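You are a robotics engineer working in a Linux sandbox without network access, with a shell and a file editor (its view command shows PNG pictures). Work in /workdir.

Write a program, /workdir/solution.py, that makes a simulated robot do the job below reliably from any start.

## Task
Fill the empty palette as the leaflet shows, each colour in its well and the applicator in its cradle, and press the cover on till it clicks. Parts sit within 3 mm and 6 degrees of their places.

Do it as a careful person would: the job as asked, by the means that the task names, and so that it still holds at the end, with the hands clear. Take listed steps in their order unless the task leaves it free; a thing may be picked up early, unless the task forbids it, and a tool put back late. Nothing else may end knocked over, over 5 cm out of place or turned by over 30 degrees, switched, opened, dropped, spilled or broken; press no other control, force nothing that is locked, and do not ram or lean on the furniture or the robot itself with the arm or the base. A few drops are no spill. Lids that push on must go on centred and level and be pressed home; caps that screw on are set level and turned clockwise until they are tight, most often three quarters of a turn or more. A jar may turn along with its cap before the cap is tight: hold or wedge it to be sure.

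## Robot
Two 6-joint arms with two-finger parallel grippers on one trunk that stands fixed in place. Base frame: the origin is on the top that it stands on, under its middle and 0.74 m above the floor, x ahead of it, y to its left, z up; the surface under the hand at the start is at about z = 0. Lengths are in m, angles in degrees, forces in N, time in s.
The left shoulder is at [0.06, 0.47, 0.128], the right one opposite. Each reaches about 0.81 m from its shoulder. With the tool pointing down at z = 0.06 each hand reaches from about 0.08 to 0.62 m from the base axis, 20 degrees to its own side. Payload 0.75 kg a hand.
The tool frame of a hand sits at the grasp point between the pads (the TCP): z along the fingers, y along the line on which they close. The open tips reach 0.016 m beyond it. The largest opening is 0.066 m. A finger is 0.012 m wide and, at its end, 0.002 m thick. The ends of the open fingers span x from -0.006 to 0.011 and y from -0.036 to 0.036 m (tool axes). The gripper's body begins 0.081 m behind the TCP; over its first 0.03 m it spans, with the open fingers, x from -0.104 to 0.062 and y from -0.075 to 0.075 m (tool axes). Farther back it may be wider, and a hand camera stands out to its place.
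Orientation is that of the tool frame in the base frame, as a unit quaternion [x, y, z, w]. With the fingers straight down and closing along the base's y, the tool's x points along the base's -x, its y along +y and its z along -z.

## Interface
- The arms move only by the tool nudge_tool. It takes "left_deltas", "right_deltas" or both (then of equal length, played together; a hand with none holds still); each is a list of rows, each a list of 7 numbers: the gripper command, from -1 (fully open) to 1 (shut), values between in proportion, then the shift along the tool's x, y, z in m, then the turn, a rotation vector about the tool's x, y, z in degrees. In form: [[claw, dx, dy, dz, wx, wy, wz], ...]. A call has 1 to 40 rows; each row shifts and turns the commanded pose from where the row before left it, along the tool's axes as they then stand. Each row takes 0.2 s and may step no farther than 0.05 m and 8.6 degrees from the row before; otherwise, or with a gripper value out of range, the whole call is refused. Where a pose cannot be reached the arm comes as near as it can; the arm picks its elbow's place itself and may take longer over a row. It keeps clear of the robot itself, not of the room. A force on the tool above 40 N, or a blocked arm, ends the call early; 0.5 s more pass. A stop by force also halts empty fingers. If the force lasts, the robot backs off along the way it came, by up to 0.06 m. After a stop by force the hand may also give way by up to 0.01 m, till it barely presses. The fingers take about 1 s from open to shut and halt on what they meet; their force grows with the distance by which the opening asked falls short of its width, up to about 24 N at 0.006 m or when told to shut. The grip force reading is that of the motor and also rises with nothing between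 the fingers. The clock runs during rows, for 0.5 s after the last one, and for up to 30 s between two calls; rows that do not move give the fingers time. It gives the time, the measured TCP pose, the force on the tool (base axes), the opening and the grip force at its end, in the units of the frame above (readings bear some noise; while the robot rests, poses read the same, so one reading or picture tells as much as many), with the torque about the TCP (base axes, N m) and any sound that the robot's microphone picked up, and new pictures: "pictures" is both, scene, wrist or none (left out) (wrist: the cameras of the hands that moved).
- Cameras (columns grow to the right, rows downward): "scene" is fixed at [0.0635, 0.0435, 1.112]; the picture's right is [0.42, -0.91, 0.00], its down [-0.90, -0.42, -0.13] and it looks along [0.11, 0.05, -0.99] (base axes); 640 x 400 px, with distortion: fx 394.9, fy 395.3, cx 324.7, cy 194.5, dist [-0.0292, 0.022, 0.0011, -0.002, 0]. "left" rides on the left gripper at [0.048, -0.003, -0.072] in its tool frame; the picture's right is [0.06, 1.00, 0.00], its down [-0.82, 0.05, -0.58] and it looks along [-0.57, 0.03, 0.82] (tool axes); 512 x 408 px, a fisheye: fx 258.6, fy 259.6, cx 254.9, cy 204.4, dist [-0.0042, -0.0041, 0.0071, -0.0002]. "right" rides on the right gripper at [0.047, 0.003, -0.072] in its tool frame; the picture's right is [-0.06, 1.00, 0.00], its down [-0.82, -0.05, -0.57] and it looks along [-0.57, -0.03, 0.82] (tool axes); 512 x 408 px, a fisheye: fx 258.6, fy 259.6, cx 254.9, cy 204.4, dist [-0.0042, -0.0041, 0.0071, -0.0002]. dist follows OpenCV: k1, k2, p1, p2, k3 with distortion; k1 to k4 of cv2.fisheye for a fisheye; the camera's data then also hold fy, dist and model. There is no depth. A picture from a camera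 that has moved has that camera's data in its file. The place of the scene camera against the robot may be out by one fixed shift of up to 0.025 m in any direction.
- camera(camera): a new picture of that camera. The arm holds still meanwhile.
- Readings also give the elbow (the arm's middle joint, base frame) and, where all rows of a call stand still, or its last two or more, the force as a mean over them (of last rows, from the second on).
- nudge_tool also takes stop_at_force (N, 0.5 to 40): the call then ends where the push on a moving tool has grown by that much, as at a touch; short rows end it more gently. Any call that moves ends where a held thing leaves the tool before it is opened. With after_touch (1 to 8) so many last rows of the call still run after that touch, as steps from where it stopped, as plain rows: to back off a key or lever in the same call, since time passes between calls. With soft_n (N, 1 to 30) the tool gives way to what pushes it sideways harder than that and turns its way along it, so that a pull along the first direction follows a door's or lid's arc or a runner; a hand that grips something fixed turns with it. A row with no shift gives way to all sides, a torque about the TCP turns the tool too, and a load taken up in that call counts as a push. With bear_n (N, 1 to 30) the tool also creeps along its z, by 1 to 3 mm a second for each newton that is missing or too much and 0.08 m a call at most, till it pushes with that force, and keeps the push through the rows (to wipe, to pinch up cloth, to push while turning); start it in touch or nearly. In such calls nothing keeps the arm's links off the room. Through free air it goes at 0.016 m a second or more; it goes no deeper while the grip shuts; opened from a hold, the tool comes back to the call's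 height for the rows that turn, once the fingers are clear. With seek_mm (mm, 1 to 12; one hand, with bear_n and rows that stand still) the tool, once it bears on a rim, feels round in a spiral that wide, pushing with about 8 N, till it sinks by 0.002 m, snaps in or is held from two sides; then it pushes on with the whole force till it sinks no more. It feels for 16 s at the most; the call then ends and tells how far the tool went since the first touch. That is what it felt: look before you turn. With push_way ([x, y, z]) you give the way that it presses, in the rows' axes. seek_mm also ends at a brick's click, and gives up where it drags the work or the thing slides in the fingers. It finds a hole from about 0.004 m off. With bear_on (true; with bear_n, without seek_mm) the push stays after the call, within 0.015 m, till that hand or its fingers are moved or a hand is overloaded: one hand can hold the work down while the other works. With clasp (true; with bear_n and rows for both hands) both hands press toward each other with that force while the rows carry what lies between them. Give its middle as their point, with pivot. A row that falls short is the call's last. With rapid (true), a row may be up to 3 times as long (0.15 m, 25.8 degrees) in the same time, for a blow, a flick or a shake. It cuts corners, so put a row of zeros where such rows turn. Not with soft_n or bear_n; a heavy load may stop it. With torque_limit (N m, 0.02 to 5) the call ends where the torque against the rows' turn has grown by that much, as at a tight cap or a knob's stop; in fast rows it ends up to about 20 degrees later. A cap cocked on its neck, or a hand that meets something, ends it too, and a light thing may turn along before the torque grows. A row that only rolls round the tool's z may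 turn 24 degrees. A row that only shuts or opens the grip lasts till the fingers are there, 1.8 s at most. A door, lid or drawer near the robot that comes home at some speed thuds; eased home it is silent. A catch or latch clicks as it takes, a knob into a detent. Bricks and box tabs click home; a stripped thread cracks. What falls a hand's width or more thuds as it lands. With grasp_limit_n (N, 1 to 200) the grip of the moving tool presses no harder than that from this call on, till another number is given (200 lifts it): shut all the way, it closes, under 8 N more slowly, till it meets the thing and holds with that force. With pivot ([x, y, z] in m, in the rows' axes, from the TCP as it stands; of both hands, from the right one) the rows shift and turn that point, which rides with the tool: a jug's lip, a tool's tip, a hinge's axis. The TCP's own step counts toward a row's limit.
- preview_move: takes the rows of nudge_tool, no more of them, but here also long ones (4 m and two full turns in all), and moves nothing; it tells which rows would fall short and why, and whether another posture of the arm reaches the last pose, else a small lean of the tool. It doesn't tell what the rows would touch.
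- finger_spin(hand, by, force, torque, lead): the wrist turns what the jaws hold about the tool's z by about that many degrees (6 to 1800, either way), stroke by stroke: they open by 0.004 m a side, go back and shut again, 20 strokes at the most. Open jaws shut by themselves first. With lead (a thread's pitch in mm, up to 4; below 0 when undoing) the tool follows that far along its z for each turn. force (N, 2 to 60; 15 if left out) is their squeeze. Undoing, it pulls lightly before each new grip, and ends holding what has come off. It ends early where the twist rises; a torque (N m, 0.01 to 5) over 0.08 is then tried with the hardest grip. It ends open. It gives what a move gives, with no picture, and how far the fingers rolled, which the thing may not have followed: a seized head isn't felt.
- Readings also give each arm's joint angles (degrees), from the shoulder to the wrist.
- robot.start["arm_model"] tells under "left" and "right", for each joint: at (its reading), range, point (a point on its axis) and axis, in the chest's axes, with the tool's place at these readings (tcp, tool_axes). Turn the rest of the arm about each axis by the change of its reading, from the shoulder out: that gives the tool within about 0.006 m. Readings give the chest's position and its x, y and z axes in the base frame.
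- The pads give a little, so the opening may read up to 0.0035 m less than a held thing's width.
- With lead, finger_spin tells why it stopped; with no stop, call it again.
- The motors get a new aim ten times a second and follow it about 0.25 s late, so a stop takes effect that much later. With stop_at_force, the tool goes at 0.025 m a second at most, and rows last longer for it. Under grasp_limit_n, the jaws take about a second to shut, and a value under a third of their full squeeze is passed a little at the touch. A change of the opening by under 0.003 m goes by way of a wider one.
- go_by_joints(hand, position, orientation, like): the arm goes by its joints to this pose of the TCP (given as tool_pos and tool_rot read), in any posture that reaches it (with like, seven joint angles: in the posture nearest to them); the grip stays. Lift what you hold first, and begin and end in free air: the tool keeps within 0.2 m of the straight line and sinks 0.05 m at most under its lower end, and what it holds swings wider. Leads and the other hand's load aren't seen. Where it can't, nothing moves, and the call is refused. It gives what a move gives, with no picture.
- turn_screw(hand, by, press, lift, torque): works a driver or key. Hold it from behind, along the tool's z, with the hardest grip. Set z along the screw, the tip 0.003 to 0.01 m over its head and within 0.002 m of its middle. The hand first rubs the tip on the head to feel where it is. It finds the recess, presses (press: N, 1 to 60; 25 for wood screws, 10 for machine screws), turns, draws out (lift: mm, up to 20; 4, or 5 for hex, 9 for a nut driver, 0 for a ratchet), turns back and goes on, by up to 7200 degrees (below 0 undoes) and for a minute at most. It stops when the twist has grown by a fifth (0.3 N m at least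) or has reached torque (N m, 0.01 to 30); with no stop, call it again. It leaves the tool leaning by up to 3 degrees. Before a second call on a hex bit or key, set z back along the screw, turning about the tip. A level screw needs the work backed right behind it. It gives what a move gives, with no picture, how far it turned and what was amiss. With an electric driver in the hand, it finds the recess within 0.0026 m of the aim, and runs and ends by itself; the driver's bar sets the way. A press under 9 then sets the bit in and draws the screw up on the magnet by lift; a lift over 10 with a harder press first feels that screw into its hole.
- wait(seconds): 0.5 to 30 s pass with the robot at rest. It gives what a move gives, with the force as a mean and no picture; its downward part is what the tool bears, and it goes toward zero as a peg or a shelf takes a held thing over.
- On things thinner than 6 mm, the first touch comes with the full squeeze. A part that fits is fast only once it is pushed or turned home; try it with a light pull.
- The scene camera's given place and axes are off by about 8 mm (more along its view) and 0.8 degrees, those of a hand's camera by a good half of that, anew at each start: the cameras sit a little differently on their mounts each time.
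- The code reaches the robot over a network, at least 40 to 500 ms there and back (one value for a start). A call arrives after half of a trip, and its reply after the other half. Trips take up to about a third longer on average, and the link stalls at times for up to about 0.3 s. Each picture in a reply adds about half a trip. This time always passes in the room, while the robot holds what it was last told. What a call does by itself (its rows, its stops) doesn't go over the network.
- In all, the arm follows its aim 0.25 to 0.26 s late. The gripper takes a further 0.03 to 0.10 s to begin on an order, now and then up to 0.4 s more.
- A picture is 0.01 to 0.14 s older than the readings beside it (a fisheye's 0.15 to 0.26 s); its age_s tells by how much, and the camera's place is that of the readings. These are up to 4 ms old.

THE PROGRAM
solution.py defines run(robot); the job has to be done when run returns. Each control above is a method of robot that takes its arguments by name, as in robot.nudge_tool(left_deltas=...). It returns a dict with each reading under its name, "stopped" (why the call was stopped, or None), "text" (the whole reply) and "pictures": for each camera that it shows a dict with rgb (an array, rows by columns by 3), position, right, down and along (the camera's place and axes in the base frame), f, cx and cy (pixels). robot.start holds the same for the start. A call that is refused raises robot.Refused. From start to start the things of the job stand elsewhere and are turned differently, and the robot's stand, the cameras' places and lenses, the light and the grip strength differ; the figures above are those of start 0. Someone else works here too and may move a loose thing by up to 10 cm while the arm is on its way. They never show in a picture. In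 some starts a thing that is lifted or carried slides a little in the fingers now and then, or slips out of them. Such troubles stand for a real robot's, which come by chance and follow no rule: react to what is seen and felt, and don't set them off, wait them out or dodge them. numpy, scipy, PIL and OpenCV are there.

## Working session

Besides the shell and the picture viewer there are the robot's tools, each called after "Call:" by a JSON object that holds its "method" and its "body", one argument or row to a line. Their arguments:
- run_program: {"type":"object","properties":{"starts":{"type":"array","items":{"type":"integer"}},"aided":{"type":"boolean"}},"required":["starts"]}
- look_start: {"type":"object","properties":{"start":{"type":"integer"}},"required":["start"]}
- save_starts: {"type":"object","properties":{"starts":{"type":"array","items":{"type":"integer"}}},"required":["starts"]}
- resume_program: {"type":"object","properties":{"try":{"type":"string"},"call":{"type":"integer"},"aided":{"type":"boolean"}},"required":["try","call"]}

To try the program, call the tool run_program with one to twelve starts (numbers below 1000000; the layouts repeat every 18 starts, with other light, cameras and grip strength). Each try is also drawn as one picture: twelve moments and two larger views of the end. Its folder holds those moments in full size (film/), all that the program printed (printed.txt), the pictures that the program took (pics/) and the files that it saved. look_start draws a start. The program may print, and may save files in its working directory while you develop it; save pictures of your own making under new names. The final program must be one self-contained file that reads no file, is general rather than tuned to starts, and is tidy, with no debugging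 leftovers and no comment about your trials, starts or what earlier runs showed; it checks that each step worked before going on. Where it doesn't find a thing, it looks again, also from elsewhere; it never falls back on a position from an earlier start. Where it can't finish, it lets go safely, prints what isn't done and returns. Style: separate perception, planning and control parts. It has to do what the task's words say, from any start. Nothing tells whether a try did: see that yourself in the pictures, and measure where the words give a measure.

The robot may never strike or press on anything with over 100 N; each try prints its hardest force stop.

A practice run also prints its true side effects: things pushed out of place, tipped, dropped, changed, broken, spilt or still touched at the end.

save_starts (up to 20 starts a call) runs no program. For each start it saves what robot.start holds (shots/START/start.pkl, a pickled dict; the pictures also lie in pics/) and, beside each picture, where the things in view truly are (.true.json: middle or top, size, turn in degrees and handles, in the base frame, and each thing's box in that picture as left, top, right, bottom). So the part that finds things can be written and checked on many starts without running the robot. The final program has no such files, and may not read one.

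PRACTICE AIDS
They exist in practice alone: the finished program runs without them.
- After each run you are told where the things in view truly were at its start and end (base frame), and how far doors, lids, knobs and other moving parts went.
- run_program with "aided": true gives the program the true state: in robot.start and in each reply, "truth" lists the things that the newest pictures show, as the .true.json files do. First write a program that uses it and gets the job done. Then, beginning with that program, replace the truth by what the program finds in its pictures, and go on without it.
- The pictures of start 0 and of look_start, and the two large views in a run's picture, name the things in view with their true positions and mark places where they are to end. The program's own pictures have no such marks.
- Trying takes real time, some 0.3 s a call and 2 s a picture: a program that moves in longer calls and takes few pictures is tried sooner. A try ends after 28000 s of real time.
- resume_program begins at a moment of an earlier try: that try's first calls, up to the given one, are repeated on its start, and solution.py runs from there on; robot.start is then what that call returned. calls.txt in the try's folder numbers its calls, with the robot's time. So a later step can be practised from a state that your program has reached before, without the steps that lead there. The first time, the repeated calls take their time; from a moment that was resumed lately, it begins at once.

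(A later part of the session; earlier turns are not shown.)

```bash
cd /workdir && cat src/b_see.py src/b_sf.py src/b_v.py
```

```text
# ----------------------------------------------------------------------------------------------
# Perception: pictures and edges
# ----------------------------------------------------------------------------------------------

def sample(image, pixels):
    grid = np.asarray(pixels, np.float32)
    shape = grid.shape[:-1]
    if grid.size == 0:
        return np.zeros(shape + image.shape[2:], image.dtype)
    grid = grid.reshape(-1, shape[-1] if shape else 1, 2)
    values = cv2.remap(image, grid[..., 0], grid[..., 1], cv2.INTER_LINEAR)
    return values.reshape(shape + image.shape[2:])


class Picture:
    """A hand camera's picture, the camera's pose and a mask of what the hand leaves in view."""

    def __init__(self, shot, pose, cast=DECK_TINT):
        self.cast = cast
        self.rgb = cv2.GaussianBlur(shot["rgb"].astype(np.float32), (0, 0), 0.5)
        self.grey = self.rgb.mean(2)
        self.pose = pose
        self.focal = np.array([shot["f"], shot["fy"]], float)
        self.middle = np.array([shot["cx"], shot["cy"]], float)
        self.lens = np.r_[np.asarray(shot["dist"], float)[3::-1], 1.0]
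        self.clear = np.zeros(self.grey.shape, np.float32)
        cv2.circle(self.clear, tuple(self.middle.astype(int).tolist()), int(1.06 * shot["f"]), 1.0, -1)
        self.clear[:3] = self.clear[-3:] = self.clear[:, :3] = self.clear[:, -3:] = 0

    @property
    def eye(self):
        return self.pose[:3, 3]

    def pixels(self, points):
        local = (np.asarray(points, float) - self.eye) @ self.pose[:3, :3]
        radius = norm(local[..., :2], axis=-1, keepdims=True) + 1e-12
        angle = np.minimum(np.arctan2(radius, local[..., 2:]), 1.9)
        bent = angle * np.polyval(self.lens, angle ** 2)
        return self.middle + self.focal * local[..., :2] * bent / radius

    def rays(self, pixels):
        plane = (np.asarray(pixels, float) - self.middle) / self.focal
        bent = norm(plane, axis=-1, keepdims=True) + 1e-12
        angle = bent
        for _ in range(4):
            angle = bent / np.polyval(self.lens, angle ** 2)
        return np.concatenate([plane / bent * np.sin(angle), np.cos(angle)], -1) @ self.pose[:3, :3].T

    def shows(self, pixels):
        return sample(self.clear, pixels) > 0.99

    def colours(self, points):
        """Colours at these points, NaN where they are out of view."""
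        pixels = self.pixels(points)
        return np.where(self.shows(pixels)[..., None], sample(self.rgb, pixels), np.nan)

    def hide(self, points, margin=4, convex=True):
        outline = np.round(self.pixels(points)).astype(np.int32)
        outline = cv2.convexHull(outline) if convex else outline
        cv2.fillPoly(self.clear, [outline], 0.0)
        cv2.polylines(self.clear, [outline], True, 0.0, 2 * margin)

    def hide_fingers(self, tool, opening):
        corners = np.array(FINGER_OUTLINE) + [0, opening / 2, 0]
        outline = np.vstack([along(a, b, np.arange(8) / 8)
                             for a, b in zip(corners, np.roll(corners, -1, 0))])
        for side in (1, -1):
            self.hide(carry(tool, outline * [1, side, 1]), convex=False)

    def chart(self, frame, half, step):
        """The x-y plane of frame seen square on: colours, where they are valid, and the points."""
        x, y = np.meshgrid(*(np.arange(-h, h + step / 2, step) for h in half))
        points = carry(frame, np.stack([x, y, 0 * x], -1))
        pixels = self.pixels(points)
        return sample(self.rgb, pixels), self.shows(pixels), points


def meet_plane(frame, eye, rays, z):
    """Where rays from eye meet the planes at height z of frame, as x and y in that frame."""
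    origin = (eye - frame[:3, 3]) @ frame[:3, :3]
    ways = rays @ frame[:3, :3]
    return origin[:2] + ways[:, :2] * ((z - origin[2]) / ways[:, 2])[:, None]


def first_edges(picture, starts, ends, signal=None, share=0.3, floor=3.0):
    """The first marked edge on each line from starts to ends (pixels), and which lines have one.

    With a signal image an edge is a rise of it; without, any change of colour.
    """
    count = int(np.clip(2 * norm(ends - starts, axis=1).max(), 8, 160))
    step = (ends - starts) / count
    path = starts[:, None] + np.arange(count + 1)[None, :, None] * step[:, None]
    half = 0.6 * unit(step)[:, None]
    if signal is None:
        change = norm(sample(picture.rgb, path + half) - sample(picture.rgb, path - half), axis=2) / 1.7
    else:
        change = sample(signal, path + half) - sample(signal, path - half)
    change = change * np.logical_and.accumulate(picture.shows(path), axis=1)
    before, here, after = change[:, :-2], change[:, 1:-1], change[:, 2:]
    least = np.maximum(share * change.max(1, keepdims=True), floor)
    peaks = (here >= before) & (here > after) & (here > least) & (after != 0)
    line, index = np.arange(len(starts)), peaks.argmax(1)
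    a, b, c = before[line, index], here[line, index], after[line, index]
    place = index + 1 + np.clip(0.5 * (a - c) / np.minimum(a - 2 * b + c, -1e-6), -0.5, 0.5)
    return starts + place[:, None] * step, peaks.any(1)


def locate_camera_on_hand(shots, opening, nominal):
    """The camera's pose in the tool frame, from the outline of the fingers in its pictures."""
    picture = Picture({**shots[0], "rgb": np.max([s["rgb"] for s in shots], 0)}, nominal)
    shares = np.linspace(0, 1, 14)
    edges = [(along(a, b, shares) + [0, opening / 2, 0]) * [1, side, 1]
             for side in (1, -1) for a, b in FINGER_EDGES]
    inner = np.repeat([[0.002, side * (opening / 2 + 0.005), 0.0] for side in (1, -1)], 3 * len(shares), 0)
    points = np.vstack(edges)
    tangents = np.vstack([np.gradient(picture.pixels(edge), axis=0) for edge in edges])
    normals = unit(tangents[:, ::-1] * [1, -1])
    normals *= np.sign(np.sum((picture.pixels(points) - picture.pixels(inner)) * normals, 1))[:, None]

    shifts = grid(0.0015, 12, 12, 12)
    pixels = picture.pixels(points[None] - shifts[:, None])
    shade = np.log(picture.grey + 10)
    contrast = sample(shade, pixels + 3 * normals) - sample(shade, pixels - 3 * normals)
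    picture.pose = shifted(nominal, shifts[np.minimum(contrast, 0.8).sum(1).argmax()])

    for reach in (5, 3):
        start, pixels = picture.pose, picture.pixels(points)
        found, valid = first_edges(picture, pixels - reach * normals, pixels + reach * normals,
                                   picture.grey, share=0.8)

        def misfit(x):
            picture.pose = start @ twist(x)
            return np.sum((picture.pixels(points) - found) * normals, 1)[valid]

        _, error, _ = robust_fit(misfit, [0.01] * 3 + [0.002] * 3, (2, 1, 0.5, 0.5))
    return picture.pose if np.sum(np.abs(error) < 1) > 0.6 * len(points) else None

# ----------------------------------------------------------------------------------------------
# Perception: pans and their shades
# ----------------------------------------------------------------------------------------------

def tint(colours):
    """Warmth (red against blue), greenness and lightness of colours, as logarithms."""
    red, green, blue = np.moveaxis(np.log(np.asarray(colours) + 12.0), -1, 0)
    return np.stack([red - blue, green - (red + blue) / 2, (red + green + blue) / 3], -1)


def in_view(colours):
    colours = colours.reshape(-1, 3)
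    return colours[~np.isnan(colours[:, 0])]


def shade_costs(look, blur=1.0):
    """How badly a look matches each of the shades; a good match costs less than about 6."""
    means = np.array(list(SHADES.values()))
    warm, green = np.abs(means[:, :2]).T
    spread = np.c_[0.045 + 0.09 * warm + 0.04 * green, 0.016 + 0.07 * green + 0.015 * warm,
                   0.09 + 0.25 * means[:, 3], 0.045 + 0 * warm]
    return np.sum(3 * np.log1p(((look - means) / (blur * spread)) ** 2 / 4), 1)


def disc_outline(picture, frame, radius, span, signal=None, count=40):
    """Rays to the edge of the disc around frame's origin, sought within span times its radius.

    Also gives how much of that edge should be in view.
    """
    starts, rim, ends = (picture.pixels(carry(frame, ring(count) * radius * s)) for s in (span[0], 1, span[1]))
    found, valid = first_edges(picture, starts, ends, signal)
    return picture.rays(found[valid]), np.mean(picture.shows(starts) & picture.shows(rim))


def fit_disc(picture, frame, reach=0.004, swell=0.0008):
    """Slide frame in its own plane onto the top of the pan that is about reach from its origin.

    On pale shades the outline may be that of the metal rim, so the radius is uncertain by swell.
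    Also gives the share of the outline that bears the fit out.
    """
    pixel = norm(frame[:3, 3] - picture.eye) / picture.focal[0]
    for span in ((0.15, 1.7), (0.6, 1.35), (0.78, 1.22)):
        rays, _ = disc_outline(picture, frame, POWDER_RADIUS, span)
        if len(rays) < 12:
            return frame, 0.0
        met = meet_plane(frame, picture.eye, rays, 0.0)
        wide = 0.15 * POWDER_RADIUS * (span[1] - span[0])
        x, error, _ = robust_fit(lambda x: norm(met - x[:2], axis=1) - POWDER_RADIUS - x[2],
                                 [reach, reach, swell], np.geomspace(wide, max(0.25 * wide, 0.4 * pixel), 4))
        frame = frame @ flat(*x[:2], 0)
    return frame, np.sum(np.abs(error) < max(0.9 * pixel, 0.0006)) / 40


def fit_seated_disc(pictures):
    """The pose, with its tilt, of a pan's top near the origin of the pictures' frame; or None."""
    pose = np.eye(4)
    for span, scales in (((0.3, 1.45), (2e-3, 1e-3, 1e-3)), ((0.75, 1.25), (7e-4, 4e-4, 4e-4))):
        outlines = [(picture.eye, disc_outline(picture, pose, POWDER_RADIUS, span, count=60)[0])
                    for picture in pictures]

        def misfit(x):
            met = np.vstack([meet_plane(pose @ twist([*x[:5], 0]), eye, rays, 0.0) for eye, rays in outlines])
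            return norm(met, axis=1) - POWDER_RADIUS - x[5]

        x, error, _ = robust_fit(misfit, [0.004, 0.004, 0.002, 0.2, 0.2, 0.002], scales)
        pose = pose @ twist([*x[:5], 0])
    return pose if np.sum(np.abs(error) < 0.0006) > 25 * len(pictures) else None


@dataclass(eq=False)
class Disc:
    """A pan's top or an empty well as one picture shows it."""
    centre: np.ndarray
    eye: np.ndarray
    look: np.ndarray
    support: float
    distinct: bool
    clipped: bool

    @property
    def dark(self):
        return self.look[2] < -0.6 and norm(self.look[:2]) < 0.3


def disc_look(picture, frame):
    """The look, as in SHADES, of the face of a pan around frame's origin; None if too little shows."""
    inside = in_view(picture.colours(carry(frame, np.vstack([ring(12) * r for r in (0.003, 0.006, 0.009)]))))
    around = in_view(picture.colours(frame[:3, 3] + ring(32) * 0.034 - PAN_HEIGHT * UP))
    if len(inside) < 24 or len(around) < 8:
        return None
    colour = np.median(inside, 0)
    sheen = np.percentile(norm(np.log((inside + 25) / (colour + 25)), axis=1), 80)
    return np.r_[tint(colour) - [*picture.cast, tint(np.median(around, 0))[2]], sheen]


def measure_disc(picture, centre):
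    """The level disc of a pan's size near centre, or None."""
    frame, support = fit_disc(picture, rigid(None, centre), reach=0.01, swell=0.00025)
    centre, look = frame[:3, 3], disc_look(picture, frame)
    rims = picture.colours(centre + ring(24)[:, None] * np.linspace(0.7, 1.4, 9)[:, None] * POWDER_RADIUS)
    rims = rims[~np.isnan(rims).any((1, 2))] + 25
    if support < 0.45 or look is None or len(rims) < 12:
        return None
    contrast = np.percentile(norm(np.log(rims / rims[:, :1]), axis=2).max(1), 15)
    if contrast < 0.06 or look[3] > 0.33:
        return None
    clipped = np.median(rims[:, 0] - 25, 0).max() > 247
    return Disc(centre, picture.eye.copy(), look, support, contrast > 0.08 + 1.7 * look[3], clipped)


def colour_gradients(image):
    shade = np.log(cv2.GaussianBlur(image, (0, 0), 0.7) + 25)
    return [cv2.Sobel(shade, cv2.CV_32F, *order, scale=1 / 8) for order in ((1, 0), (0, 1))]


def roundness(image, valid, radius):
    """How strongly each pixel is ringed by an edge at this radius (pixels) around a plain middle."""
    gx, gy = colour_gradients(image)
    size = valid.shape[::-1]
    valid = cv2.erode(valid.astype(np.float32), np.ones((5, 5), np.uint8))

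    def fetch(values, offset):
        return cv2.warpAffine(values, np.c_[np.eye(2), -offset], size)

    rims = []
    for way in ring(16)[:, :2]:
        edge = norm(gx * np.float32(way[0]) + gy * np.float32(way[1]), axis=2) * valid
        rims.append(np.max([fetch(edge, way * radius * s) for s in (0.9, 1.0, 1.12)], 0))
    core = cv2.getStructuringElement(cv2.MORPH_ELLIPSE, (int(0.6 * radius) * 2 + 1,) * 2).astype(np.float32)
    busy = cv2.filter2D(np.sqrt(np.sum(gx ** 2 + gy ** 2, 2)), -1, core / core.sum())
    return (np.sort(rims, 0)[2:8].mean(0) - busy) * valid


def peaks_of(score, least, apart):
    best = cv2.dilate(score, np.ones((2 * apart + 1,) * 2, np.uint8))
    rows, columns = np.nonzero((score == best) & (score > least))
    order = np.argsort(-score[rows, columns])[:60]
    return list(zip(rows[order], columns[order]))


def find_discs(picture):
    """All pans and wells that the picture shows well."""
    step, reach = 0.0015, 1.5 * picture.eye[2]
    image, valid, points = picture.chart(flat(*picture.eye[:2], 0, 0.015), (reach, reach), step)
    valid &= norm(points[..., :2] - picture.eye[:2], axis=2) < reach
    discs = []
    for place in peaks_of(roundness(image, valid, POWDER_RADIUS / step), 0.012, 8):
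        disc = measure_disc(picture, points[place])
        if disc and disc.distinct and all(norm(disc.centre - other.centre) > 0.02 for other in discs):
            discs.append(disc)
    return discs


# ----------------------------------------------------------------------------------------------
# Perception: the palette
# ----------------------------------------------------------------------------------------------

def site_outlines(picture, palette, sites, filled, span):
    """Rays to the outlines of the wells or pans at these sites, each ray's site, and the shares in view."""
    tops = sites + np.where(filled, SEATED_TOP, (FLOOR_Z + DECK_Z) / 2)[:, None] * UP
    outlines = [disc_outline(picture, palette @ rigid(None, top), POWDER_RADIUS, span,
                             None if full else picture.grey) for top, full in zip(tops, filled)]
    rays, shares = zip(*outlines)
    return np.vstack(rays), np.repeat(np.arange(len(sites)), [len(r) for r in rays]), np.array(shares)


def site_misfit(picture, palette, rays, sites, filled, swell):
    """How far each ray passes outside its well or pan; these look larger by swell."""
    def outside(z, radius):
        return norm(meet_plane(palette, picture.eye, rays, z) - sites[:, :2], axis=1) - radius

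    well = np.maximum(outside(FLOOR_Z, INLAY_RADIUS), outside(DECK_Z, WELL_RADIUS))
    return np.where(filled, outside(SEATED_TOP, POWDER_RADIUS) - swell[1], well - swell[0])


def bears_out(picture, palette, filled, swell, whole):
    """Whether the wells are seen where this pose puts them, and it is not off by a row or a column."""
    kinds = np.pad(filled.reshape(3, 4), 1, "edge").ravel()
    rays, owner, shares = site_outlines(picture, palette, LATTICE, kinds, (0.65, 1.25))
    error = site_misfit(picture, palette, rays, LATTICE[owner], kinds[owner], swell)
    limit = max(0.0011, 0.9 * norm(palette[:3, 3] - picture.eye) / picture.focal[0])
    support = np.bincount(owner, np.abs(error) < limit, len(LATTICE)) / 40
    votes = ((shares > 0.4) * np.where(support > 0.5 * shares, 1, -1)).reshape(5, 6)
    seen, missed = votes[1:4, 1:5] > 0, votes[1:4, 1:5] < 0
    if seen.sum() < 3 or missed.sum() > 0.3 * seen.sum():
        return False
    if whole and not (seen.any(0).all() and seen.any(1).all() and seen.sum() > 7):
        return False
    return all(votes[row:row + 3, column:column + 4].sum() <= seen.sum() - missed.sum()
               for row, column in product(range(3), repeat=2))


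def fit_palette(picture, guess, filled, whole=False):
    """The palette's pose near guess from the outlines of its wells and pans, or None.

    filled tells for each well whether it holds a pan. Also gives the fit's information matrix.
    """
    pose = guess
    for span, scales in (((0.1, 1.9), (4e-3, 2e-3, 1e-3)), ((0.45, 1.4), (1e-3, 6e-4, 4e-4)),
                         ((0.65, 1.25), (4e-4, 3e-4, 3e-4))):
        rays, owner, _ = site_outlines(picture, pose, WELLS, filled, span)
        if len(rays) < 50:
            return None
        x, _, information = robust_fit(
            lambda x: site_misfit(picture, pose @ twist(x), rays, WELLS[owner], filled[owner], x[6:]),
            [0.02] * 3 + [0.1] * 3 + [0.0003] * 2, np.repeat(scales, 2))
        pose = pose @ twist(x)
    if pose[2, 2] < np.cos(0.2) or not bears_out(picture, pose, filled, x[6:], whole):
        return None
    return pose, inv(inv(information)[:6, :6])


def lattice_poses(picture):
    """Level poses of the palette that put its wells on the discs in the picture, the best first."""
    centres = np.array([at_height(disc.eye, disc.centre, 0.013) @ [1, 1j, 0] for disc in find_discs(picture)])
    wells, found = WELLS @ [1, 1j, 0], []
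    for first, second in product(centres, repeat=2):
        if not 0.039 < abs(second - first) < 0.053 or (second - first).real < 0:
            continue
        for well in wells[np.arange(12) % 4 < 3]:
            turn = (second - first) / abs(second - first)
            origin = first - well * turn
            for limit in (0.013, 0.010):
                apart = np.abs((origin + turn * wells)[:, None] - centres)
                hit = apart.min(1) < limit
                if hit.sum() < 6:
                    break
                model, seen = wells[hit], centres[apart.argmin(1)[hit]]
                turn = np.exp(1j * np.angle(np.vdot(model - model.mean(), seen - seen.mean())))
                origin = seen.mean() - model.mean() * turn
            else:
                score = np.sum(1 - (apart.min(1)[hit] / 0.013) ** 2)
                found.append((score, flat(origin.real, origin.imag, np.angle(turn))))
    poses = []
    for _, pose in sorted(found, key=lambda entry: -entry[0]):
        if all(np.abs(gap(pose, other)).max() > 0.02 for other in poses):
            poses.append(pose)
    return poses


def deck_colours(picture, palette):
    return in_view(picture.colours(carry(palette, BETWEEN_WELLS + DECK_Z * UP)))


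def cradle_likeness(picture, palette):
    """The share of the strip where the cradle would be that has the deck's colour."""
    strip = [(x, y, DECK_Z) for x in np.linspace(-0.088, 0.088, 23) for y in (-0.0645, -0.070, -0.074)]
    deck, strip = deck_colours(picture, palette), in_view(picture.colours(carry(palette, strip)))
    if len(deck) == 0 or len(strip) < 20:
        return np.nan
    change = np.abs(tint(strip) - tint(np.median(deck, 0)))
    return np.mean((change[:, 0] < 0.065) & (change[:, 2] < 0.3))


def find_palette(picture, filled, before=None):
    """Like fit_palette, wherever the palette lies; its pose before settles a doubt about its way round."""
    for pose in lattice_poses(picture)[:4]:
        turned = pose @ flat(0, 2 * WELLS[4, 1], np.pi)
        fits = [fit for guess in (pose, turned) if (fit := fit_palette(picture, guess, filled, whole=True))]
        if len(fits) == 1 and 1 < filled.sum() < 11:
            return fits[0]
        if len(fits) == 2:
            lead = cradle_likeness(picture, fits[0][0]) - cradle_likeness(picture, fits[1][0])
            if before is not None:
                lead = np.nan_to_num(lead) + 0.5 * pose[:3, 0] @ before[:3, 0]
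            return fits[int(lead < 0)] if abs(lead) > 0.25 else None
    return None

# ----------------------------------------------------------------------------------------------
# Perception: a pan that has fallen and may lie any way round
# ----------------------------------------------------------------------------------------------

def resting_height(axes):
    """How high a pan's middle lies over what it stands on, for these directions of its axis."""
    return PAN_RADIUS * norm(axes[..., :2], axis=-1) + PAN_HEIGHT / 2 * np.abs(axes[..., 2])


def all_axes():
    """Directions, evenly spread, of the axis of a pan whose two faces are not told apart."""
    leans = np.radians([0, 22, 45, 67, 90])
    axes = [ring(count) * np.sin(lean) + np.cos(lean) * UP for lean, count in zip(leans, (1, 6, 11, 15, 20))]
    return np.vstack(axes)[:-10]


class Edges:
    """A picture's edges, sorted into eight directions, without those along the known outlines.

    Each pixel tells how clearly it lies within slack (pixels) of an edge; it is zero where that is unknown.
    """
    ANGLES = np.radians(np.r_[0:360:18, -72:73:18, 90, 90, -90, -90])[:, None]
    LEVELS = np.r_[[0.5] * 20, [-0.5] * 9, 0.2, -0.2, 0.2, -0.2][:, None]

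    def __init__(self, picture, known, slack):
        self.picture = picture
        gx, gy = colour_gradients(picture.rgb)
        across = np.array([norm(gx * x + gy * y, axis=2) for x, y, _ in ring(16)[:8].astype(np.float32)])
        clutter = cv2.GaussianBlur(across.max(0), (0, 0), 3) + 0.01
        marks = np.tanh(2 * np.maximum((across - np.roll(across, 4, 0)) / clutter - 0.6, 0))
        self.maps = np.array([cv2.GaussianBlur(cv2.dilate(mark, np.ones((slack, slack))), (0, 0), 0.2 + 0.3 * slack)
                              for mark in marks]) - 0.3
        explained = np.zeros(picture.grey.shape, np.uint8)
        for outline in known:
            width = 0.003 * picture.focal[0] / norm(outline[0] - picture.eye) + slack
            cv2.polylines(explained, [np.round(picture.pixels(outline)).astype(np.int32)], True, 1, int(width))
        self.maps = np.where(explained, np.minimum(self.maps, 0), self.maps) * picture.clear

    def contours(self, middle, axes):
        """Pixels on the visible edges of a pan, from that of its middle, and the edges' directions."""
        towards = unit(self.picture.eye - middle)
        axes = (axes * np.where(axes @ towards < 0, -1, 1)[:, None])[:, None]
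        near = unit(towards - (axes @ towards)[..., None] * axes)
        aside, cos, sin = np.cross(axes, near), np.cos(self.ANGLES), np.sin(self.ANGLES)
        points = middle + self.LEVELS * PAN_HEIGHT * axes + 0.97 * PAN_RADIUS * (cos * near + sin * aside)
        tangents = np.where(np.abs(self.LEVELS) < 0.5, axes, cos * aside - sin * near)
        pixels = self.picture.pixels(points)
        dx, dy = np.moveaxis(self.picture.pixels(points + 1e-4 * tangents) - pixels, -1, 0)
        return pixels - self.picture.pixels(middle), np.round(np.arctan2(dx, -dy) * 8 / np.pi).astype(int) % 8

    def rate(self, middles, axes):
        """Weighted scores for a pan at each of some nearby middles with each axis, and the weights."""
        around, pixels = middles.mean(0), self.picture.pixels(middles)
        weights = self.picture.shows(pixels)[:, None] * (0.2 / norm(around - self.picture.eye)) ** 2
        if weights.max() < 0.2:
            return np.zeros((len(middles), len(axes))), 0 * weights
        offsets, ways = self.contours(around, axes)
        x, y = np.moveaxis(np.round(pixels[:, None, None] + offsets).astype(np.int32), -1, 0)
        _, rows, columns = self.maps.shape
        return weights * self.maps[ways, y.clip(0, rows - 1), x.clip(0, columns - 1)].mean(2), weights


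def best_lie(edges, middles, axes, penalties=0.0):
    """The score, middle and axis of the pan that these pictures' edges bear out best."""
    scores, weights = zip(*(view.rate(middles, axes) for view in edges))
    scores = sum(scores) / (sum(weights) + 0.7) - np.reshape(penalties, (-1, 1))
    middle, axis = np.unravel_index(scores.argmax(), scores.shape)
    return scores[middle, axis], middles[middle], axes[axis]


def fit_lie(pictures, known, around):
    """Like best_lie, from close pictures of a pan that lies near around."""
    edges = [Edges(picture, known, 3) for picture in pictures]
    score, middle, axis = best_lie(edges, around + grid(0.002, 4, 4, 3), all_axes())
    for step, turn in ((0.001, 0.12), (0.0005, 0.05)):
        across = unit(np.cross(axis, [1.0, 2.0, 0.5]))
        axes = unit(axis + grid(turn, 2, 2) @ [across, np.cross(axis, across), axis])
        score, middle, axis = best_lie(edges, middle + grid(step, 3, 3, 3), axes)
    return score, middle, axis


def face_looks(pictures, middle, axis):
    """The looks of the face of a pan to which axis points, from the pictures that show it."""
    across = unit(np.cross(axis, [1.0, 2.0, 0.5]))
    face = rigid(np.c_[across, np.cross(axis, across), axis], middle + PAN_HEIGHT / 2 * axis)
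    looks = [disc_look(picture, face) for picture in pictures if unit(picture.eye - middle) @ axis > 0.25]
    return [look for look in looks if look is not None]
```

```bash
cd /workdir && cat src/b_t.py src/b_u.py src/c_model.py; cat x_test.py mk.sh x_log.py; cat n4.py vl.py
```

```text
# ----------------------------------------------------------------------------------------------
# Perception: applicator and cover
# ----------------------------------------------------------------------------------------------

def find_handles(picture, around, reach):
    """Level poses of all that looks like the applicator's pink handle, at the height of around."""
    step = 0.0005 + reach / 400
    image, valid, points = picture.chart(rigid(None, around), (reach, reach), step)
    if not valid.any():
        return []
    pink = cv2.GaussianBlur(picture.cast[1] - tint(image)[..., 1], (0, 0), 0.7)
    patches = cv2.morphologyEx(((pink > 0.11) & valid).astype(np.uint8), cv2.MORPH_CLOSE, np.ones((3, 3)))
    count, labels, stats, _ = cv2.connectedComponentsWithStats(patches)
    poses = []
    for label in range(1, count):
        if not 3e-4 < stats[label, cv2.CC_STAT_AREA] * step ** 2 < 1.5e-3:
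            continue
        patch = labels == label
        patch &= pink > 0.5 * np.percentile(pink[patch], 70)
        middle = points[patch].mean(0)
        body = points[patch] - middle
        way, across, _ = np.linalg.svd(body, full_matrices=False)[2]
        ends = np.percentile(body @ way, [1, 99])
        whole = valid[cv2.dilate(patch.astype(np.uint8), np.ones((5, 5))) > 0].all()
        if whole and np.std(body @ across) < 0.004 and abs(np.ptp(ends) / HANDLE_LENGTH - 1) < 0.15:
            pose = flat(*(middle + ends.mean() * way)[:2], heading(way), around[2])
            poses.append(pose @ flat(slide_of_handle(picture, pose) or 0.0, 0, 0))
    return poses


def slide_of_handle(picture, pose):
    """How far the applicator has slid along its length from pose, or None if its ends do not show."""
    places = np.arange(-0.065, 0.065, 0.0004)
    colours = picture.colours(carry(pose, np.outer(places, [1, 0, 0]) + APPLICATOR_RADIUS * UP))
    pink = np.convolve(picture.cast[1] - tint(colours)[:, 1] > 0.11, np.ones(7), "same") > 3
    if not pink.any() or abs(np.ptp(places[pink]) - HANDLE_LENGTH) > 0.008:
        return None
    return places[pink][[0, -1]].mean()


def fit_cover(picture, guess, spread, reaches):
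    """The cover's pose near guess, or None. Its gold frame is a band that is warmer than both its sides.

    spread tells how far it may have shifted and turned about its knob, reaches how far to search in
    each pass. The last pass goes by the band's inner edge alone, which is the sharper one.
    """
    half, knob = PALETTE_HALF - COVER_WALL, rigid(None, KNOB_MIDDLE * UP)
    outline = rectangle(half, 0.004)
    outline = outline[np.min(np.abs(outline[:, :2]) / half, 1) < 0.85]
    normals = np.sign(outline) * (np.abs(outline) > [*(half - 1e-6), 1])
    offsets = np.sum(outline * normals, 1)
    warmth, pose = tint(picture.rgb)[..., 0], guess
    for reach in reaches:
        heights = FRAME_HEIGHT * (normals @ carry(inv(pose), picture.eye) > offsets)
        inner = outline + heights[:, None] * UP
        outer = outline + (FRAME_HEIGHT - heights[:, None]) * UP + COVER_WALL * normals
        slides = np.linspace(-reach, reach, 61)[:, None] * normals[:, None]
        pixels = picture.pixels(carry(pose, np.stack([inner, outer])[:, :, None] + slides))
        blur = 30 * max(0.1, 0.001 / reach)
        rise, fall = blur * gaussian_filter1d(sample(warmth, pixels), blur, order=1, mode="nearest")
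        shows = picture.shows(pixels).all(0)
        score = shows * (rise if reach == reaches[-1] else np.minimum(rise, -fall) + 0.3 * (rise - fall))
        seen, best = shows[:, 15:-15].all(1), score.argmax(1)
        valid = seen & (score.max(1) > 0.015) & (0 < best) & (best < 60)
        if valid.sum() < 25:
            return None
        rays = picture.rays(pixels[0, valid, best[valid]])

        def misfit(x):
            met = meet_plane(pose @ knob @ twist(x) @ inv(knob), picture.eye, rays, heights[valid])
            return np.sum(met * normals[valid, :2], 1) - offsets[valid]

        x, error, _ = robust_fit(misfit, spread, np.geomspace(reach / 2, max(reach / 10, 0.0005), 5))
        pose = pose @ knob @ twist(x) @ inv(knob)
    fitting = normals[valid][np.abs(error) < 0.0015]
    return pose if len(fitting) > 0.6 * seen.sum() and np.abs(fitting[:, :2]).sum(0).min() >= 6 else None

# ----------------------------------------------------------------------------------------------
# Perception: the table as a whole, and the leaflet
# ----------------------------------------------------------------------------------------------

class TableMap:
    """The warmth of the table top, pieced together from pictures."""
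    STEP, FRAME, HALF = 0.002, flat(0.34, 0, 0, 0.006), (0.40, 0.60)

    def __init__(self, pictures):
        total, weights = 0.0, 1e-3
        for picture in pictures:
            image, valid, points = picture.chart(self.FRAME, self.HALF, self.STEP)
            weight = valid / norm(points - picture.eye, axis=2) ** 6
            total, weights = total + weight * (tint(image)[..., 0] - picture.cast[0]), weights + weight
        self.warmth = np.where(weights > 1, total / weights, np.nan).astype(np.float32)

    @staticmethod
    def border(outside):
        return outside(2) - outside(-2)

    @staticmethod
    def band(outside):
        return 0.7 * (outside(0) - np.maximum(outside(8), outside(-8)))

    def match(self, half, yaws, outline, allowed, sides=(1, 1, 1, 1)):
        """The pose of the rectangle whose edges look most like outline, or None.

        outline rates the warmth across an edge, given as a function of the cells outside it.
        sides weighs its edges at +x, -x, +y and -y; allowed tells where its middle may be.
        """
        x, y = np.meshgrid(*[np.arange(-0.62, 0.62, self.STEP)] * 2)
        grid = np.stack([x, y, 0 * x], -1)
        reach = np.round(np.array(half) / self.STEP).astype(int)
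        best, best_score = None, 0.4
        for yaw in np.radians(yaws):
            points = carry(self.FRAME @ flat(0, 0, yaw), grid)
            cells = (points[..., :2] - self.FRAME[:2, 3] + self.HALF) / self.STEP
            turned = cv2.remap(self.warmth, cells.astype(np.float32), None, cv2.INTER_LINEAR, borderValue=np.nan)
            score = 0.0
            for weight, (axis, way) in zip(sides, ((1, 1), (1, -1), (0, 1), (0, -1))):
                rating = np.nan_to_num(outline(lambda cells: np.roll(turned, -cells * way, axis)))
                size = (1, 2 * reach[1] + 1) if axis else (2 * reach[0] + 1, 1)
                edge = cv2.blur(np.tanh(rating / 0.12), size)
                score = score + weight / sum(sides) * np.roll(edge, -way * reach[1 - axis], axis)
            score = score * allowed(points)
            place = np.unravel_index(score.argmax(), score.shape)
            if score[place] > best_score:
                best, best_score = flat(*points[place][:2], yaw), score[place]
        return best

    def pan_tray(self):
        return self.match(PAN_TRAY_HALF, np.arange(-45, 45, 2), self.border, lambda p: p[..., 1] > 0)

    def cover_tray(self):
        return self.match(COVER_TRAY_HALF, np.arange(0, 180, 3), self.border, lambda p: p[..., 1] < -0.1)

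    def cover(self):
        return self.match(PALETTE_HALF - COVER_WALL / 2, np.arange(0, 180, 3), self.band, lambda p: 1)

    def leaflet(self):
        """The leaflet's pose: the origin in the middle of its front edge, x pointing behind it."""
        depth = 0.012
        pose = self.match((depth, LEAFLET_HALF), np.arange(-20, 20.1, 1), self.border,
                          lambda p: p[..., 0] > 0.45, (0, 4, 1, 1))
        return None if pose is None else pose @ flat(-depth, 0, 0)


def read_leaflet(picture, leaflet):
    """The shade for each well, from the leaflet's drawing of the palette from above, or None."""
    step, rise = 0.0005, unit(np.array([LEAFLET_LEAN, 0, 1]))
    face = leaflet @ rigid(np.c_[[0, -1, 0], rise, np.cross([0, -1, 0], rise)])
    drawing = face @ rigid(None, DRAWING_MIDDLE)
    image, valid, points = picture.chart(drawing, (0.06, 0.05), step)
    rings = roundness(image, valid, DRAWING_SCALE * PAN_RADIUS / step)
    shifts = np.array(list(product(np.arange(-0.009, 0.009, step), repeat=2)))
    dots = DRAWING_SCALE * WELLS[:, :2] + shifts[:, None]
    scores = sample(rings, (dots + (0.06, 0.05)) / step)
    best = scores.sum(1).argmax()
    drawing = drawing @ flat(*shifts[best], 0)
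    colours = picture.colours(carry(drawing, DRAWING_SCALE * (WELLS[:, None] + 0.006 * ring(8))))
    deck = in_view(picture.colours(carry(drawing, DRAWING_SCALE * BETWEEN_WELLS)))
    if np.isnan(colours).any() or np.median(scores[best]) < 0.01:
        return None
    looks = (tint(np.median(colours, 1)) - tint(np.median(deck, 0))) * PRINT_GAIN + PRINT_OFFSET
    costs = np.array([shade_costs(np.r_[look, 0.05], blur=1.5) for look in looks])
    wells, shades = linear_sum_assignment(costs)
    return [list(SHADES)[shade] for shade in shades] if costs[wells, shades].max() < 8 else None

# ----------------------------------------------------------------------------------------------
# Perception: where the hands truly are
# ----------------------------------------------------------------------------------------------

SIDES = ("right", "left")
TURNING_JOINTS = [0, 1, 3, 4, 5, 6]


def read_tool(reply, side):
    return rigid(Rotation.from_quat(reply[f"{side}_tool_rot"]).as_matrix(), reply[f"{side}_tool_pos"])


class Chain:
    """An arm's kinematics, from the model that the robot gives of itself."""

    def __init__(self, start, side):
        model = start["arm_model"][side]
        chest = rigid(np.transpose(start["chest axes"]), start["chest position"])
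        self.zero = np.radians(model["at"])[TURNING_JOINTS]
        self.limits = np.radians(model["range"])[TURNING_JOINTS]
        self.points = carry(chest, model["point"])[TURNING_JOINTS]
        self.axes = unit(np.array(model["axis"])[TURNING_JOINTS] @ chest[:3, :3].T)
        self.tool = chest @ rigid(np.transpose(model["tool_axes"]), model["tcp"])
        self.shoulder = self.points[1]
        self.wrist_length = norm(self.points[4] - self.tool[:3, 3])

    def links(self, joints):
        """The tool's pose, and the axes of the joints with a point on each."""
        pose, axes, points = np.eye(4), [], []
        for axis, point, angle in zip(self.axes, self.points, joints - self.zero):
            axes.append(pose[:3, :3] @ axis)
            points.append(carry(pose, point))
            turn = twist([0, 0, 0, *(axis * angle)])
            turn[:3, 3] = point - turn[:3, :3] @ point
            pose = pose @ turn
        return pose @ self.tool, np.array(axes), np.array(points)

    def forward(self, joints):
        return self.links(joints)[0]

    def slopes(self, joints):
        pose, axes, points = self.links(joints)
        return pose, np.hstack([np.cross(axes, pose[:3, 3] - points), axes]).T

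    def wrist(self, tool):
        """The way from the shoulder to the wrist."""
        return tool[:3, 3] - self.wrist_length * tool[:3, 2] - self.shoulder

    def posture(self, tool):
        """Rough joint angles, elbow up, for a tool that points down."""
        outward, sense = heading(self.wrist(tool)), self.axes[0, 2]
        roll = wrap(outward - heading(-tool[:3, 0]))
        return np.r_[sense * outward, np.radians([20, 70, 0, 90]), sense * roll]

    def inverse(self, goal, near):
        joints = np.array(near, float)
        for _ in range(25):
            pose, slope = self.slopes(joints)
            error = gap(goal, pose)
            if np.abs(error).max() < 1e-6:
                break
            step = np.linalg.solve(slope.T @ slope + 1e-5 * np.eye(6), slope.T @ error)
            joints += step / max(1.0, np.abs(step).max() / 0.5)
            joints[2] = np.clip(joints[2], *self.limits[2])
        return joints


@dataclass
class View:
    """A hand camera's shot with the readings that go with it."""
    side: str
    shot: dict
    joints: np.ndarray
    opening: float


class Calibration:
    """A Kalman filter over the palette's pose and each arm's errors, and the cameras' traits.

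    An arm's errors are an offset at each joint, a pose between tool and fingers, and a shift of
    its foot.
    """

    def __init__(self, start):
        self.chains = {side: Chain(start, side) for side in SIDES}
        self.parts = {"left": slice(3, 18), "right": slice(18, 33)}
        arm = np.r_[np.radians([1.5, 1.2, 1.2, 3.0, 2.5, 2.5]), [0.0015] * 3, np.radians([0.5] * 3),
                    0.003, 0.003, 0.001]
        self.state = np.zeros(33)
        for part in self.parts.values():
            self.state[part.start + 6] = TIP_X
        self.covariance = np.diag(np.r_[1.0, 1.0, 1.0, arm, arm] ** 2)
        self.tuned = set()
        self.casts = dict.fromkeys(SIDES, DECK_TINT)
        self.mounts, self.first_shots = {}, start["pictures"]
        for side in SIDES:
            shot = self.first_shots[side]
            camera = rigid(np.transpose([shot["right"], shot["down"], shot["along"]]), shot["position"])
            self.mounts[side] = inv(read_tool(start, side) @ flat(TIP_X, 0, 0)) @ camera

    @property
    def palette(self):
        return flat(*self.state[:3])

    def hand(self, side, joints, state=None):
        """The fingers' true pose at these joint readings."""
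        errors = (self.state if state is None else state)[self.parts[side]]
        return shifted(self.chains[side].forward(joints + errors[:6]) @ twist(errors[6:12]), errors[12:])

    def joints(self, side, hand, near=None):
        """The joint readings at which the fingers truly have this pose."""
        chain, errors = self.chains[side], self.state[self.parts[side]]
        tool = shifted(hand, -errors[12:]) @ inv(twist(errors[6:12]))
        return chain.inverse(tool, chain.posture(tool) if near is None else near + errors[:6]) - errors[:6]

    def picture(self, view, fingers_hidden=True):
        hand = self.hand(view.side, view.joints)
        picture = Picture(view.shot, hand @ self.mounts[view.side], self.casts[view.side])
        if fingers_hidden:
            picture.hide_fingers(hand, view.opening)
        return picture

    def field_of_view(self, side, opening):
        """A picture in the hand's own frame, to tell what would show past the fingers."""
        picture = Picture(self.first_shots[side], self.mounts[side])
        picture.hide_fingers(np.eye(4), opening)
        return picture

    def take_mount(self, views):
        """Locate a camera on its hand from views with the fingers open; tells whether that worked."""
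        side = views[0].side
        mount = locate_camera_on_hand([view.shot for view in views], views[0].opening, self.mounts[side])
        if mount is not None:
            self.mounts[side] = mount
        return mount is not None

    def take_cast(self, views):
        """Learn a camera's colour cast from views of the palette's deck."""
        deck = np.vstack([deck_colours(self.picture(view), self.palette) for view in views])
        if len(deck):
            unclipped = deck.max(1) <= max(245, np.percentile(deck.max(1), 20))
            self.casts[views[0].side] = np.median(tint(deck[unclipped]), 0)[:2]

    def observe(self, view, palette, information):
        """Take in the palette's pose as a view shows it.

        Gives the pose at which that hand, staying close to where it is, will meet the palette.
        """
        in_hand = inv(self.hand(view.side, view.joints)) @ palette

        def misfit(state):
            return untwist(inv(flat(*state[:3])) @ self.hand(view.side, view.joints, state) @ in_hand)

        noise = 4 * inv(information) + np.diag(np.square([0.0006] * 3 + [0.002] * 3))
        error, slope = jacobian(misfit, self.state)
        drift = np.zeros(len(self.state))
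        drift[self.parts[view.side]][:6] = np.radians(0.04)
        for slid in (0.0003, 0.003, 0.1):
            drift[:3] = slid, slid, 5 * slid
            covariance = self.covariance + np.diag(drift ** 2)
            if error @ np.linalg.solve(slope @ covariance @ slope.T + noise, error) < 22:
                break
        if slid == 0.1 or not self.tuned:
            self.state[:3] = *palette[:2, 3], heading(palette[:3, 0])
        state = self.state
        for _ in range(3):
            error, slope = jacobian(misfit, state)
            gain = covariance @ slope.T @ inv(slope @ covariance @ slope.T + noise)
            state = self.state - gain @ (error + slope @ (self.state - state))
        self.state, self.covariance = state, covariance - gain @ slope @ covariance
        self.tuned.add(view.side)
        local = np.diag(np.square([0.002] * 3 + [0.008] * 3))
        return self.palette @ twist(local @ np.linalg.solve(local + 4 * inv(information), misfit(state)))

# practice harness: false beliefs and emulated slips
PANS_N=int("@N@");RNG=[None];DROP=[None];DONE=set()
def _do(self):
    self.persist(self.survey)
    shades=list(SHADES)[:12]
    parts=[PanPart(self.table,w,s) for w,s in enumerate(shades)][:PANS_N]+([ApplicatorPart(self.table),CoverPart(self.table)] if "@AC@"=="1" else [])
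    for part in parts:
        if not isinstance(part,PanPart):
            k='cover' if isinstance(part,CoverPart) else 'applicator';p=getattr(self.table,k)
            if p is not None:
                a=RNG[0].uniform(0,6.3);d=RNG[0].uniform(.04,.1);setattr(self.table,k,shifted(p@flat(0,0,RNG[0].normal()*.3),[d*np.cos(a),d*np.sin(a),0]));print('FALSE BELIEF',k,d)
        try: self.persist(self.install,part)
        except Setback:
            print('FAILED',part.name,truth_rel(part),TRUE.get(tname(part)));SETB.append('FAILED '+part.name)
            if self.load: self.put_back()
Job.do=_do
def _armed(s,r,part,*a):
    if part.name not in DONE: DONE.add(part.name);DROP[0]=[int(RNG[0].uniform(@LO@,@HI@)),part]
wrapm(Job,'pick',_armed)
_pi,_pc=Job.let_go,None
def _lg(self,note): DROP[0]=None;_pi(self,note)
Job.let_go=_lg
class Rb:
    def __init__(s,r): s.r=r;s.start=r.start;s.Refused=r.Refused
    def nudge_tool(s,**k):
        part=None
        if DROP[0]:
            key=[n for n in k if n.endswith('deltas')][0];rows=k[key];n,p=DROP[0]
            if n<len(rows):
                part=p;DROP[0]=None;rows=[list(r) for r in rows]+[[1,0,0,0,0,0,0] for _ in range(max(0,n+9-len(rows)))]
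                for r in rows[n:n+3]: r[0]=1-2*(p.width+.008)/FULL_OPENING
                k[key]=rows[:40]
            else: DROP[0][0]-=len(rows)
        r=s.r.nudge_tool(**k)
        if part:
            t=[t for t in r.get('truth') or [] if t['name']==tname(part)];print('DROPPED',part.name,'row',n,'of',len(rows),[(x['centre'],x['tilt']) for x in t])
            if 'pictures' not in k: raise_later.append(1)
        return r
raise_later=[]
_go=Arm.go
def go(self,*a,**k):
    _go(self,*a,**k)
    if raise_later: raise_later.clear();JOB[0].check_load()
Arm.go=go
_run2=run
def run(robot):
    RNG[0]=np.random.default_rng(int(abs(np.sum(robot.start['left_tool_pos'])+np.sum(robot.start['right_wrist_force']))*1e5));_run2(Rb(robot))
#!/bin/bash
# mk.sh pans applicator_and_cover lo hi
sed "s/@N@/$1/;s/@AC@/$2/;s/@LO@/$3/;s/@HI@/$4/" x_test.py > /tmp/x_t.py; cat x_log.py /tmp/x_t.py > /tmp/x_all.py; python build.py /tmp/x_all.py

import pickle,sys,time,traceback
np.set_printoptions(precision=1, suppress=True, linewidth=220)
LOG=[];MM=np.array([1e3,1e3,1e3,57.3,57.3,57.3]);JOB=[];TRUE={};NOW=[0]
def note(**k): LOG.append(k)
def caller(n=3):
    f=sys._getframe(2);names=[]
    while f and len(names)<n:
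        if f.f_code.co_name not in('view_from','<lambda>','<listcomp>','follow','persist','_w','w','do','run','send'): names.append(f.f_code.co_name)
        f=f.f_back
    return '<'.join(names)
_send=Arm.send
def send(self,commands,hold=0,**o):
    try: _send(self,commands,hold,**o)
    finally:
        NOW[0]=self.reply['t']
        for t in self.reply.get('truth') or []: TRUE[t['name']]=t
        note(kind='send',tag=caller(),side=self.side,cmd=self.command.copy(),q=self.joints.copy(),sag=self.sag.copy(),play=self.play.copy(),opts=o,hand=self.hand,reply={k:v for k,v in self.reply.items() if k!='pictures'})
        h=[l for l in self.reply['text'].splitlines() if l.startswith('heard')]
        if h: print('   ',NOW[0],h)
Arm.send=send
_view=Arm.view
def view(self,path):
    v=_view(self,path);c=self.calibration;j=JOB[0]
    note(kind='look',n=sum(e['kind']=='look' for e in LOG),tag=caller(2),t=self.reply['t'],side=self.side,shot={**v.shot,'rgb':cv2.imencode('.png',v.shot['rgb'])[1]},hand=self.hand,mount=c.mounts[self.side],cast=c.casts[self.side],q=self.joints.copy(),opening=self.opening,truth=self.reply.get('truth'),state=c.state.copy(),filled=j.table.filled,in_hand=j.load and j.load.in_hand.copy())
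    return v
Arm.view=view
def nlook(): return sum(e['kind']=='look' for e in LOG)-1
def wrapm(cls,name,after):
    f=getattr(cls,name)
    def _w(self,*a,**k):
        r=f(self,*a,**k);after(self,r,*a,**k);return r
    setattr(cls,name,_w)
wrapm(Job,'__init__',lambda s,r,*a:JOB.append(s))
def _mv(s,m,part,src,held,side):
    print(f'\n[{NOW[0]:.0f}s #{nlook()}] {part.name} at',src[:3,3]*1e3,None if m is None else f'{m.grip.side} t{m.grip.tilt} d{m.grip.depth*1e3} turn{np.degrees(m.grip.turn):.0f} spin{np.degrees(m.spin):.0f} c{m.cost:.1f}'+('' if m.spot is None else f' spot{m.spot[:2,3]*1e3}'),'held' if held else '')
wrapm(Planner,'move',_mv)
for C in (PanPart,ApplicatorPart,CoverPart):
    wrapm(C,'refine',lambda s,r,p,pose,*a:r is None and print('    refine FAILED'))
    wrapm(C,'refine_held',lambda s,r,p,pose:print('    held FAILED') if r is None else print('    held',untwist(inv(JOB[0].arm.hand)@r)[:3]*1e3,'d',f'{norm(gap(r,pose)[:3])*1e3:.1f}',end=' '))
    if C is not CoverPart: wrapm(C,'see_seated',lambda s,r,p:print(f'    seated #{nlook()}',None if r is None else f'{untwist(r)*MM} {s.misfit(r):.2f}',truth_rel(s)))
def truth_rel(part):
    n={'the applicator':'double-ended applicator','the cover':'clear palette cover'}.get(part.name) or part.shade+' eyeshadow pan'
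    if n not in TRUE or 'empty palette' not in TRUE: return ''
    t,p=TRUE[n],TRUE['empty palette'];e=carry(inv(flat(*p['centre'][:2],np.radians(p['yaw']))),t['centre'])-part.place[:3,3]
    return f"TRUE {e[:2]*1e3} {t['foot_top_z']} tilt {t['tilt']}"
_tp=Job.see_palette
def tp(self,view,search=False):
    b=self.table.palette;r=_tp(self,view,search)
    if r is None:
        if not search: print(f'    #{nlook()} no palette')
    elif self.table.leaflet is not None:
        if norm(gap(r,b)[:3])>.0015: print('    pal',gap(r,b)*MM,'post',gap(self.table.palette,b)[[0,1,5]]*[1e3,1e3,57])
        if self.load and not search and tname(self.load.part) in TRUE:
            t,p=TRUE[tname(self.load.part)],TRUE['empty palette'];c=np.array([*t['centre'][:2],t['foot_top_z'][0]-self.load.part.foot])
            print(' true',carry(inv(self.arm.hand)@r@inv(flat(*p['centre'][:2],np.radians(p['yaw']))),c)*1e3,'tilt',t['tilt'])
    return r
Job.see_palette=tp
def tname(part): return {'the applicator':'double-ended applicator','the cover':'clear palette cover'}.get(part.name) or part.shade+' eyeshadow pan'
_tri=triangulate
def triangulate(e1,p1,e2,p2):
    r=_tri(e1,p1,e2,p2);sl=lambda e,p:norm((p-e)[:2])/(e-p)[2];print(f'    tri dz {(r-p2)[2]*1e3:.1f} slopes {sl(e1,p1):.2f} {sl(e2,p2):.2f}');return r
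_low=Arm.lower
def low(self,g):
    _low(self,g)
    if sys._getframe(1).f_code.co_name=='press_cover': print('    landed',gap(self.hand,g)*MM)
Arm.lower=low
wrapm(Arm,'push',lambda s,r,d:print('    push z',f'{s.hand[2,3]*1e3:.1f}',s.reply[s.side+'_wrist_force'],[ (t['centre'],t['tilt'],t['yaw']) for t in s.reply.get('truth') or [] if t['name'] in('clear palette cover','empty palette')]))
GOAL=[None]
wrapm(Arm,'go',lambda s,r,g,*a,**k:GOAL.__setitem__(0,g))
_close=Arm.close
def close(self,sq):
    e=gap(GOAL[0],self.hand);h=self.hand;_close(self,sq);print('    grasp err',e[:3]*1e3,'crept',gap(self.hand,h)[:3]*1e3,'opening',self.opening)
Arm.close=close
for nm in('press_in','press_cover'):
    def mk(f):
        def w(self,hand,*a):
            e=gap(self.arm.hand,hand)[:3]*1e3
            try: return f(self,hand,*a)
            finally: print('    hover',e,'pressed',gap(self.arm.hand,hand)*MM,self.arm.reply[self.arm.side+'_wrist_force'])
        return w
    setattr(Job,nm,mk(getattr(Job,nm)))
wrapm(Job,'survey',lambda s,r:print('survey',NOW[0],'pal',untwist(s.table.palette)[[0,1,5]]*[1e3,1e3,57.3],'pans',len(s.table.pans),[n for n in SHADES if s.table.pan_of(n) is None and n not in s.table.contents],'trays',len(s.table.trays),[x is not None for x in (s.table.leaflet,s.table.cover,s.table.applicator)]))
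SETB=[]
def _si(self,m): Exception.__init__(self,m);SETB.append(f'{NOW[0]:.0f}s #{nlook()} {m[:110]}')
Setback.__init__=_si
_run=run
def run(robot):
    note(kind='start',start=robot.start);t0=time.process_time()
    try: _run(robot)
    except Exception: traceback.print_exc(file=sys.stdout)
    finally:
        print(' '*3000+'\n'+'SETBACKS',*SETB,sep='\n  ');print('END t',NOW[0],'cpu',time.process_time()-t0,'looks',nlook(),'sends',sum(e['kind']=='send' for e in LOG));pickle.dump(LOG,open('log.pkl','wb'))
from vl import *
S=pickle.load(open('strays.pkl','rb'))
class Cal:
    pass
def table_of(e):
    c=Cal();c.palette=flat(*e['state'][:3]);t=Table(c);t.contents=['x' if f else None for f in e['filled']];return t
_b=best_lie;SC={}
def best_lie(*a):
    r=_b(*a);SC[tuple(r[1])]=max(r[0],SC.get(tuple(r[1]),-1));return r
import dev;dev.best_lie=best_lie
for s in S:
    if len(s['looks'])<20: continue
    c=np.array(s['t']['centre'])
    for mode in('sear','surv'):
        t0=time.time();L=[e for e in s['looks'] if e['tag'].startswith(mode)][:3 if mode=='sear' else 16]
        if len(L)<3: continue
        t=table_of(L[-1]);pics=[picof(e) for e in L]
        others=np.array([x['centre'] for n,x in s['truth'].items() if 'pan' in n and 'tray' not in n and not n.startswith(s['shade']) and x['centre'][2]<.012])
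        r=t.fallen_pans(pics,c*[1,1,0]+[.011,-.017,0]+grid(TILE,4,4),others)
        rank=[i for i,f in enumerate(r) if norm((f-c)[:2])<.012]
        print(s['run'][-3:],s['shade'],s['t']['tilt'],mode,'rank',rank[:1],[(f'{SC[tuple(f)]:.2f}',((f-c)*1e3).round().astype(int).tolist()) for f in r[:3]],f'{time.time()-t0:.0f}s')
from dev import *
def load(run):
    L=pickle.load(open(glob.glob(f'/workdir/runs/{run}*/log.pkl')[0],'rb'))
    for e in L:
        if e['kind']=='look' and e['shot']['rgb'].ndim<3: e['shot']['rgb']=cv2.imdecode(e['shot']['rgb'],1)
    return L
def looks(run): return [e for e in load(run) if e['kind']=='look']
def picof(e,mask=True):
    p=Picture(e['shot'],e['hand']@e['mount'],e.get('cast',DECK_TINT))
    if mask: p.hide_fingers(e['hand'],e['opening'])
    return p
if __name__=='__main__':
    L=looks(sys.argv[1]);ims=[]
    idx=eval(sys.argv[2]) if len(sys.argv)>2 else range(len(L))
    for i in idx:
        if i>=len(L):break
        e=L[i];im=show(picof(e),mask=False);cv2.putText(im,f"{i} {e['tag']}",(5,20),0,.6,(0,255,255),2);ims.append(im)
    mont(ims,int(sys.argv[3]) if len(sys.argv)>3 else 4,float(sys.argv[4]) if len(sys.argv)>4 else 0.8,'v/a.png')
```

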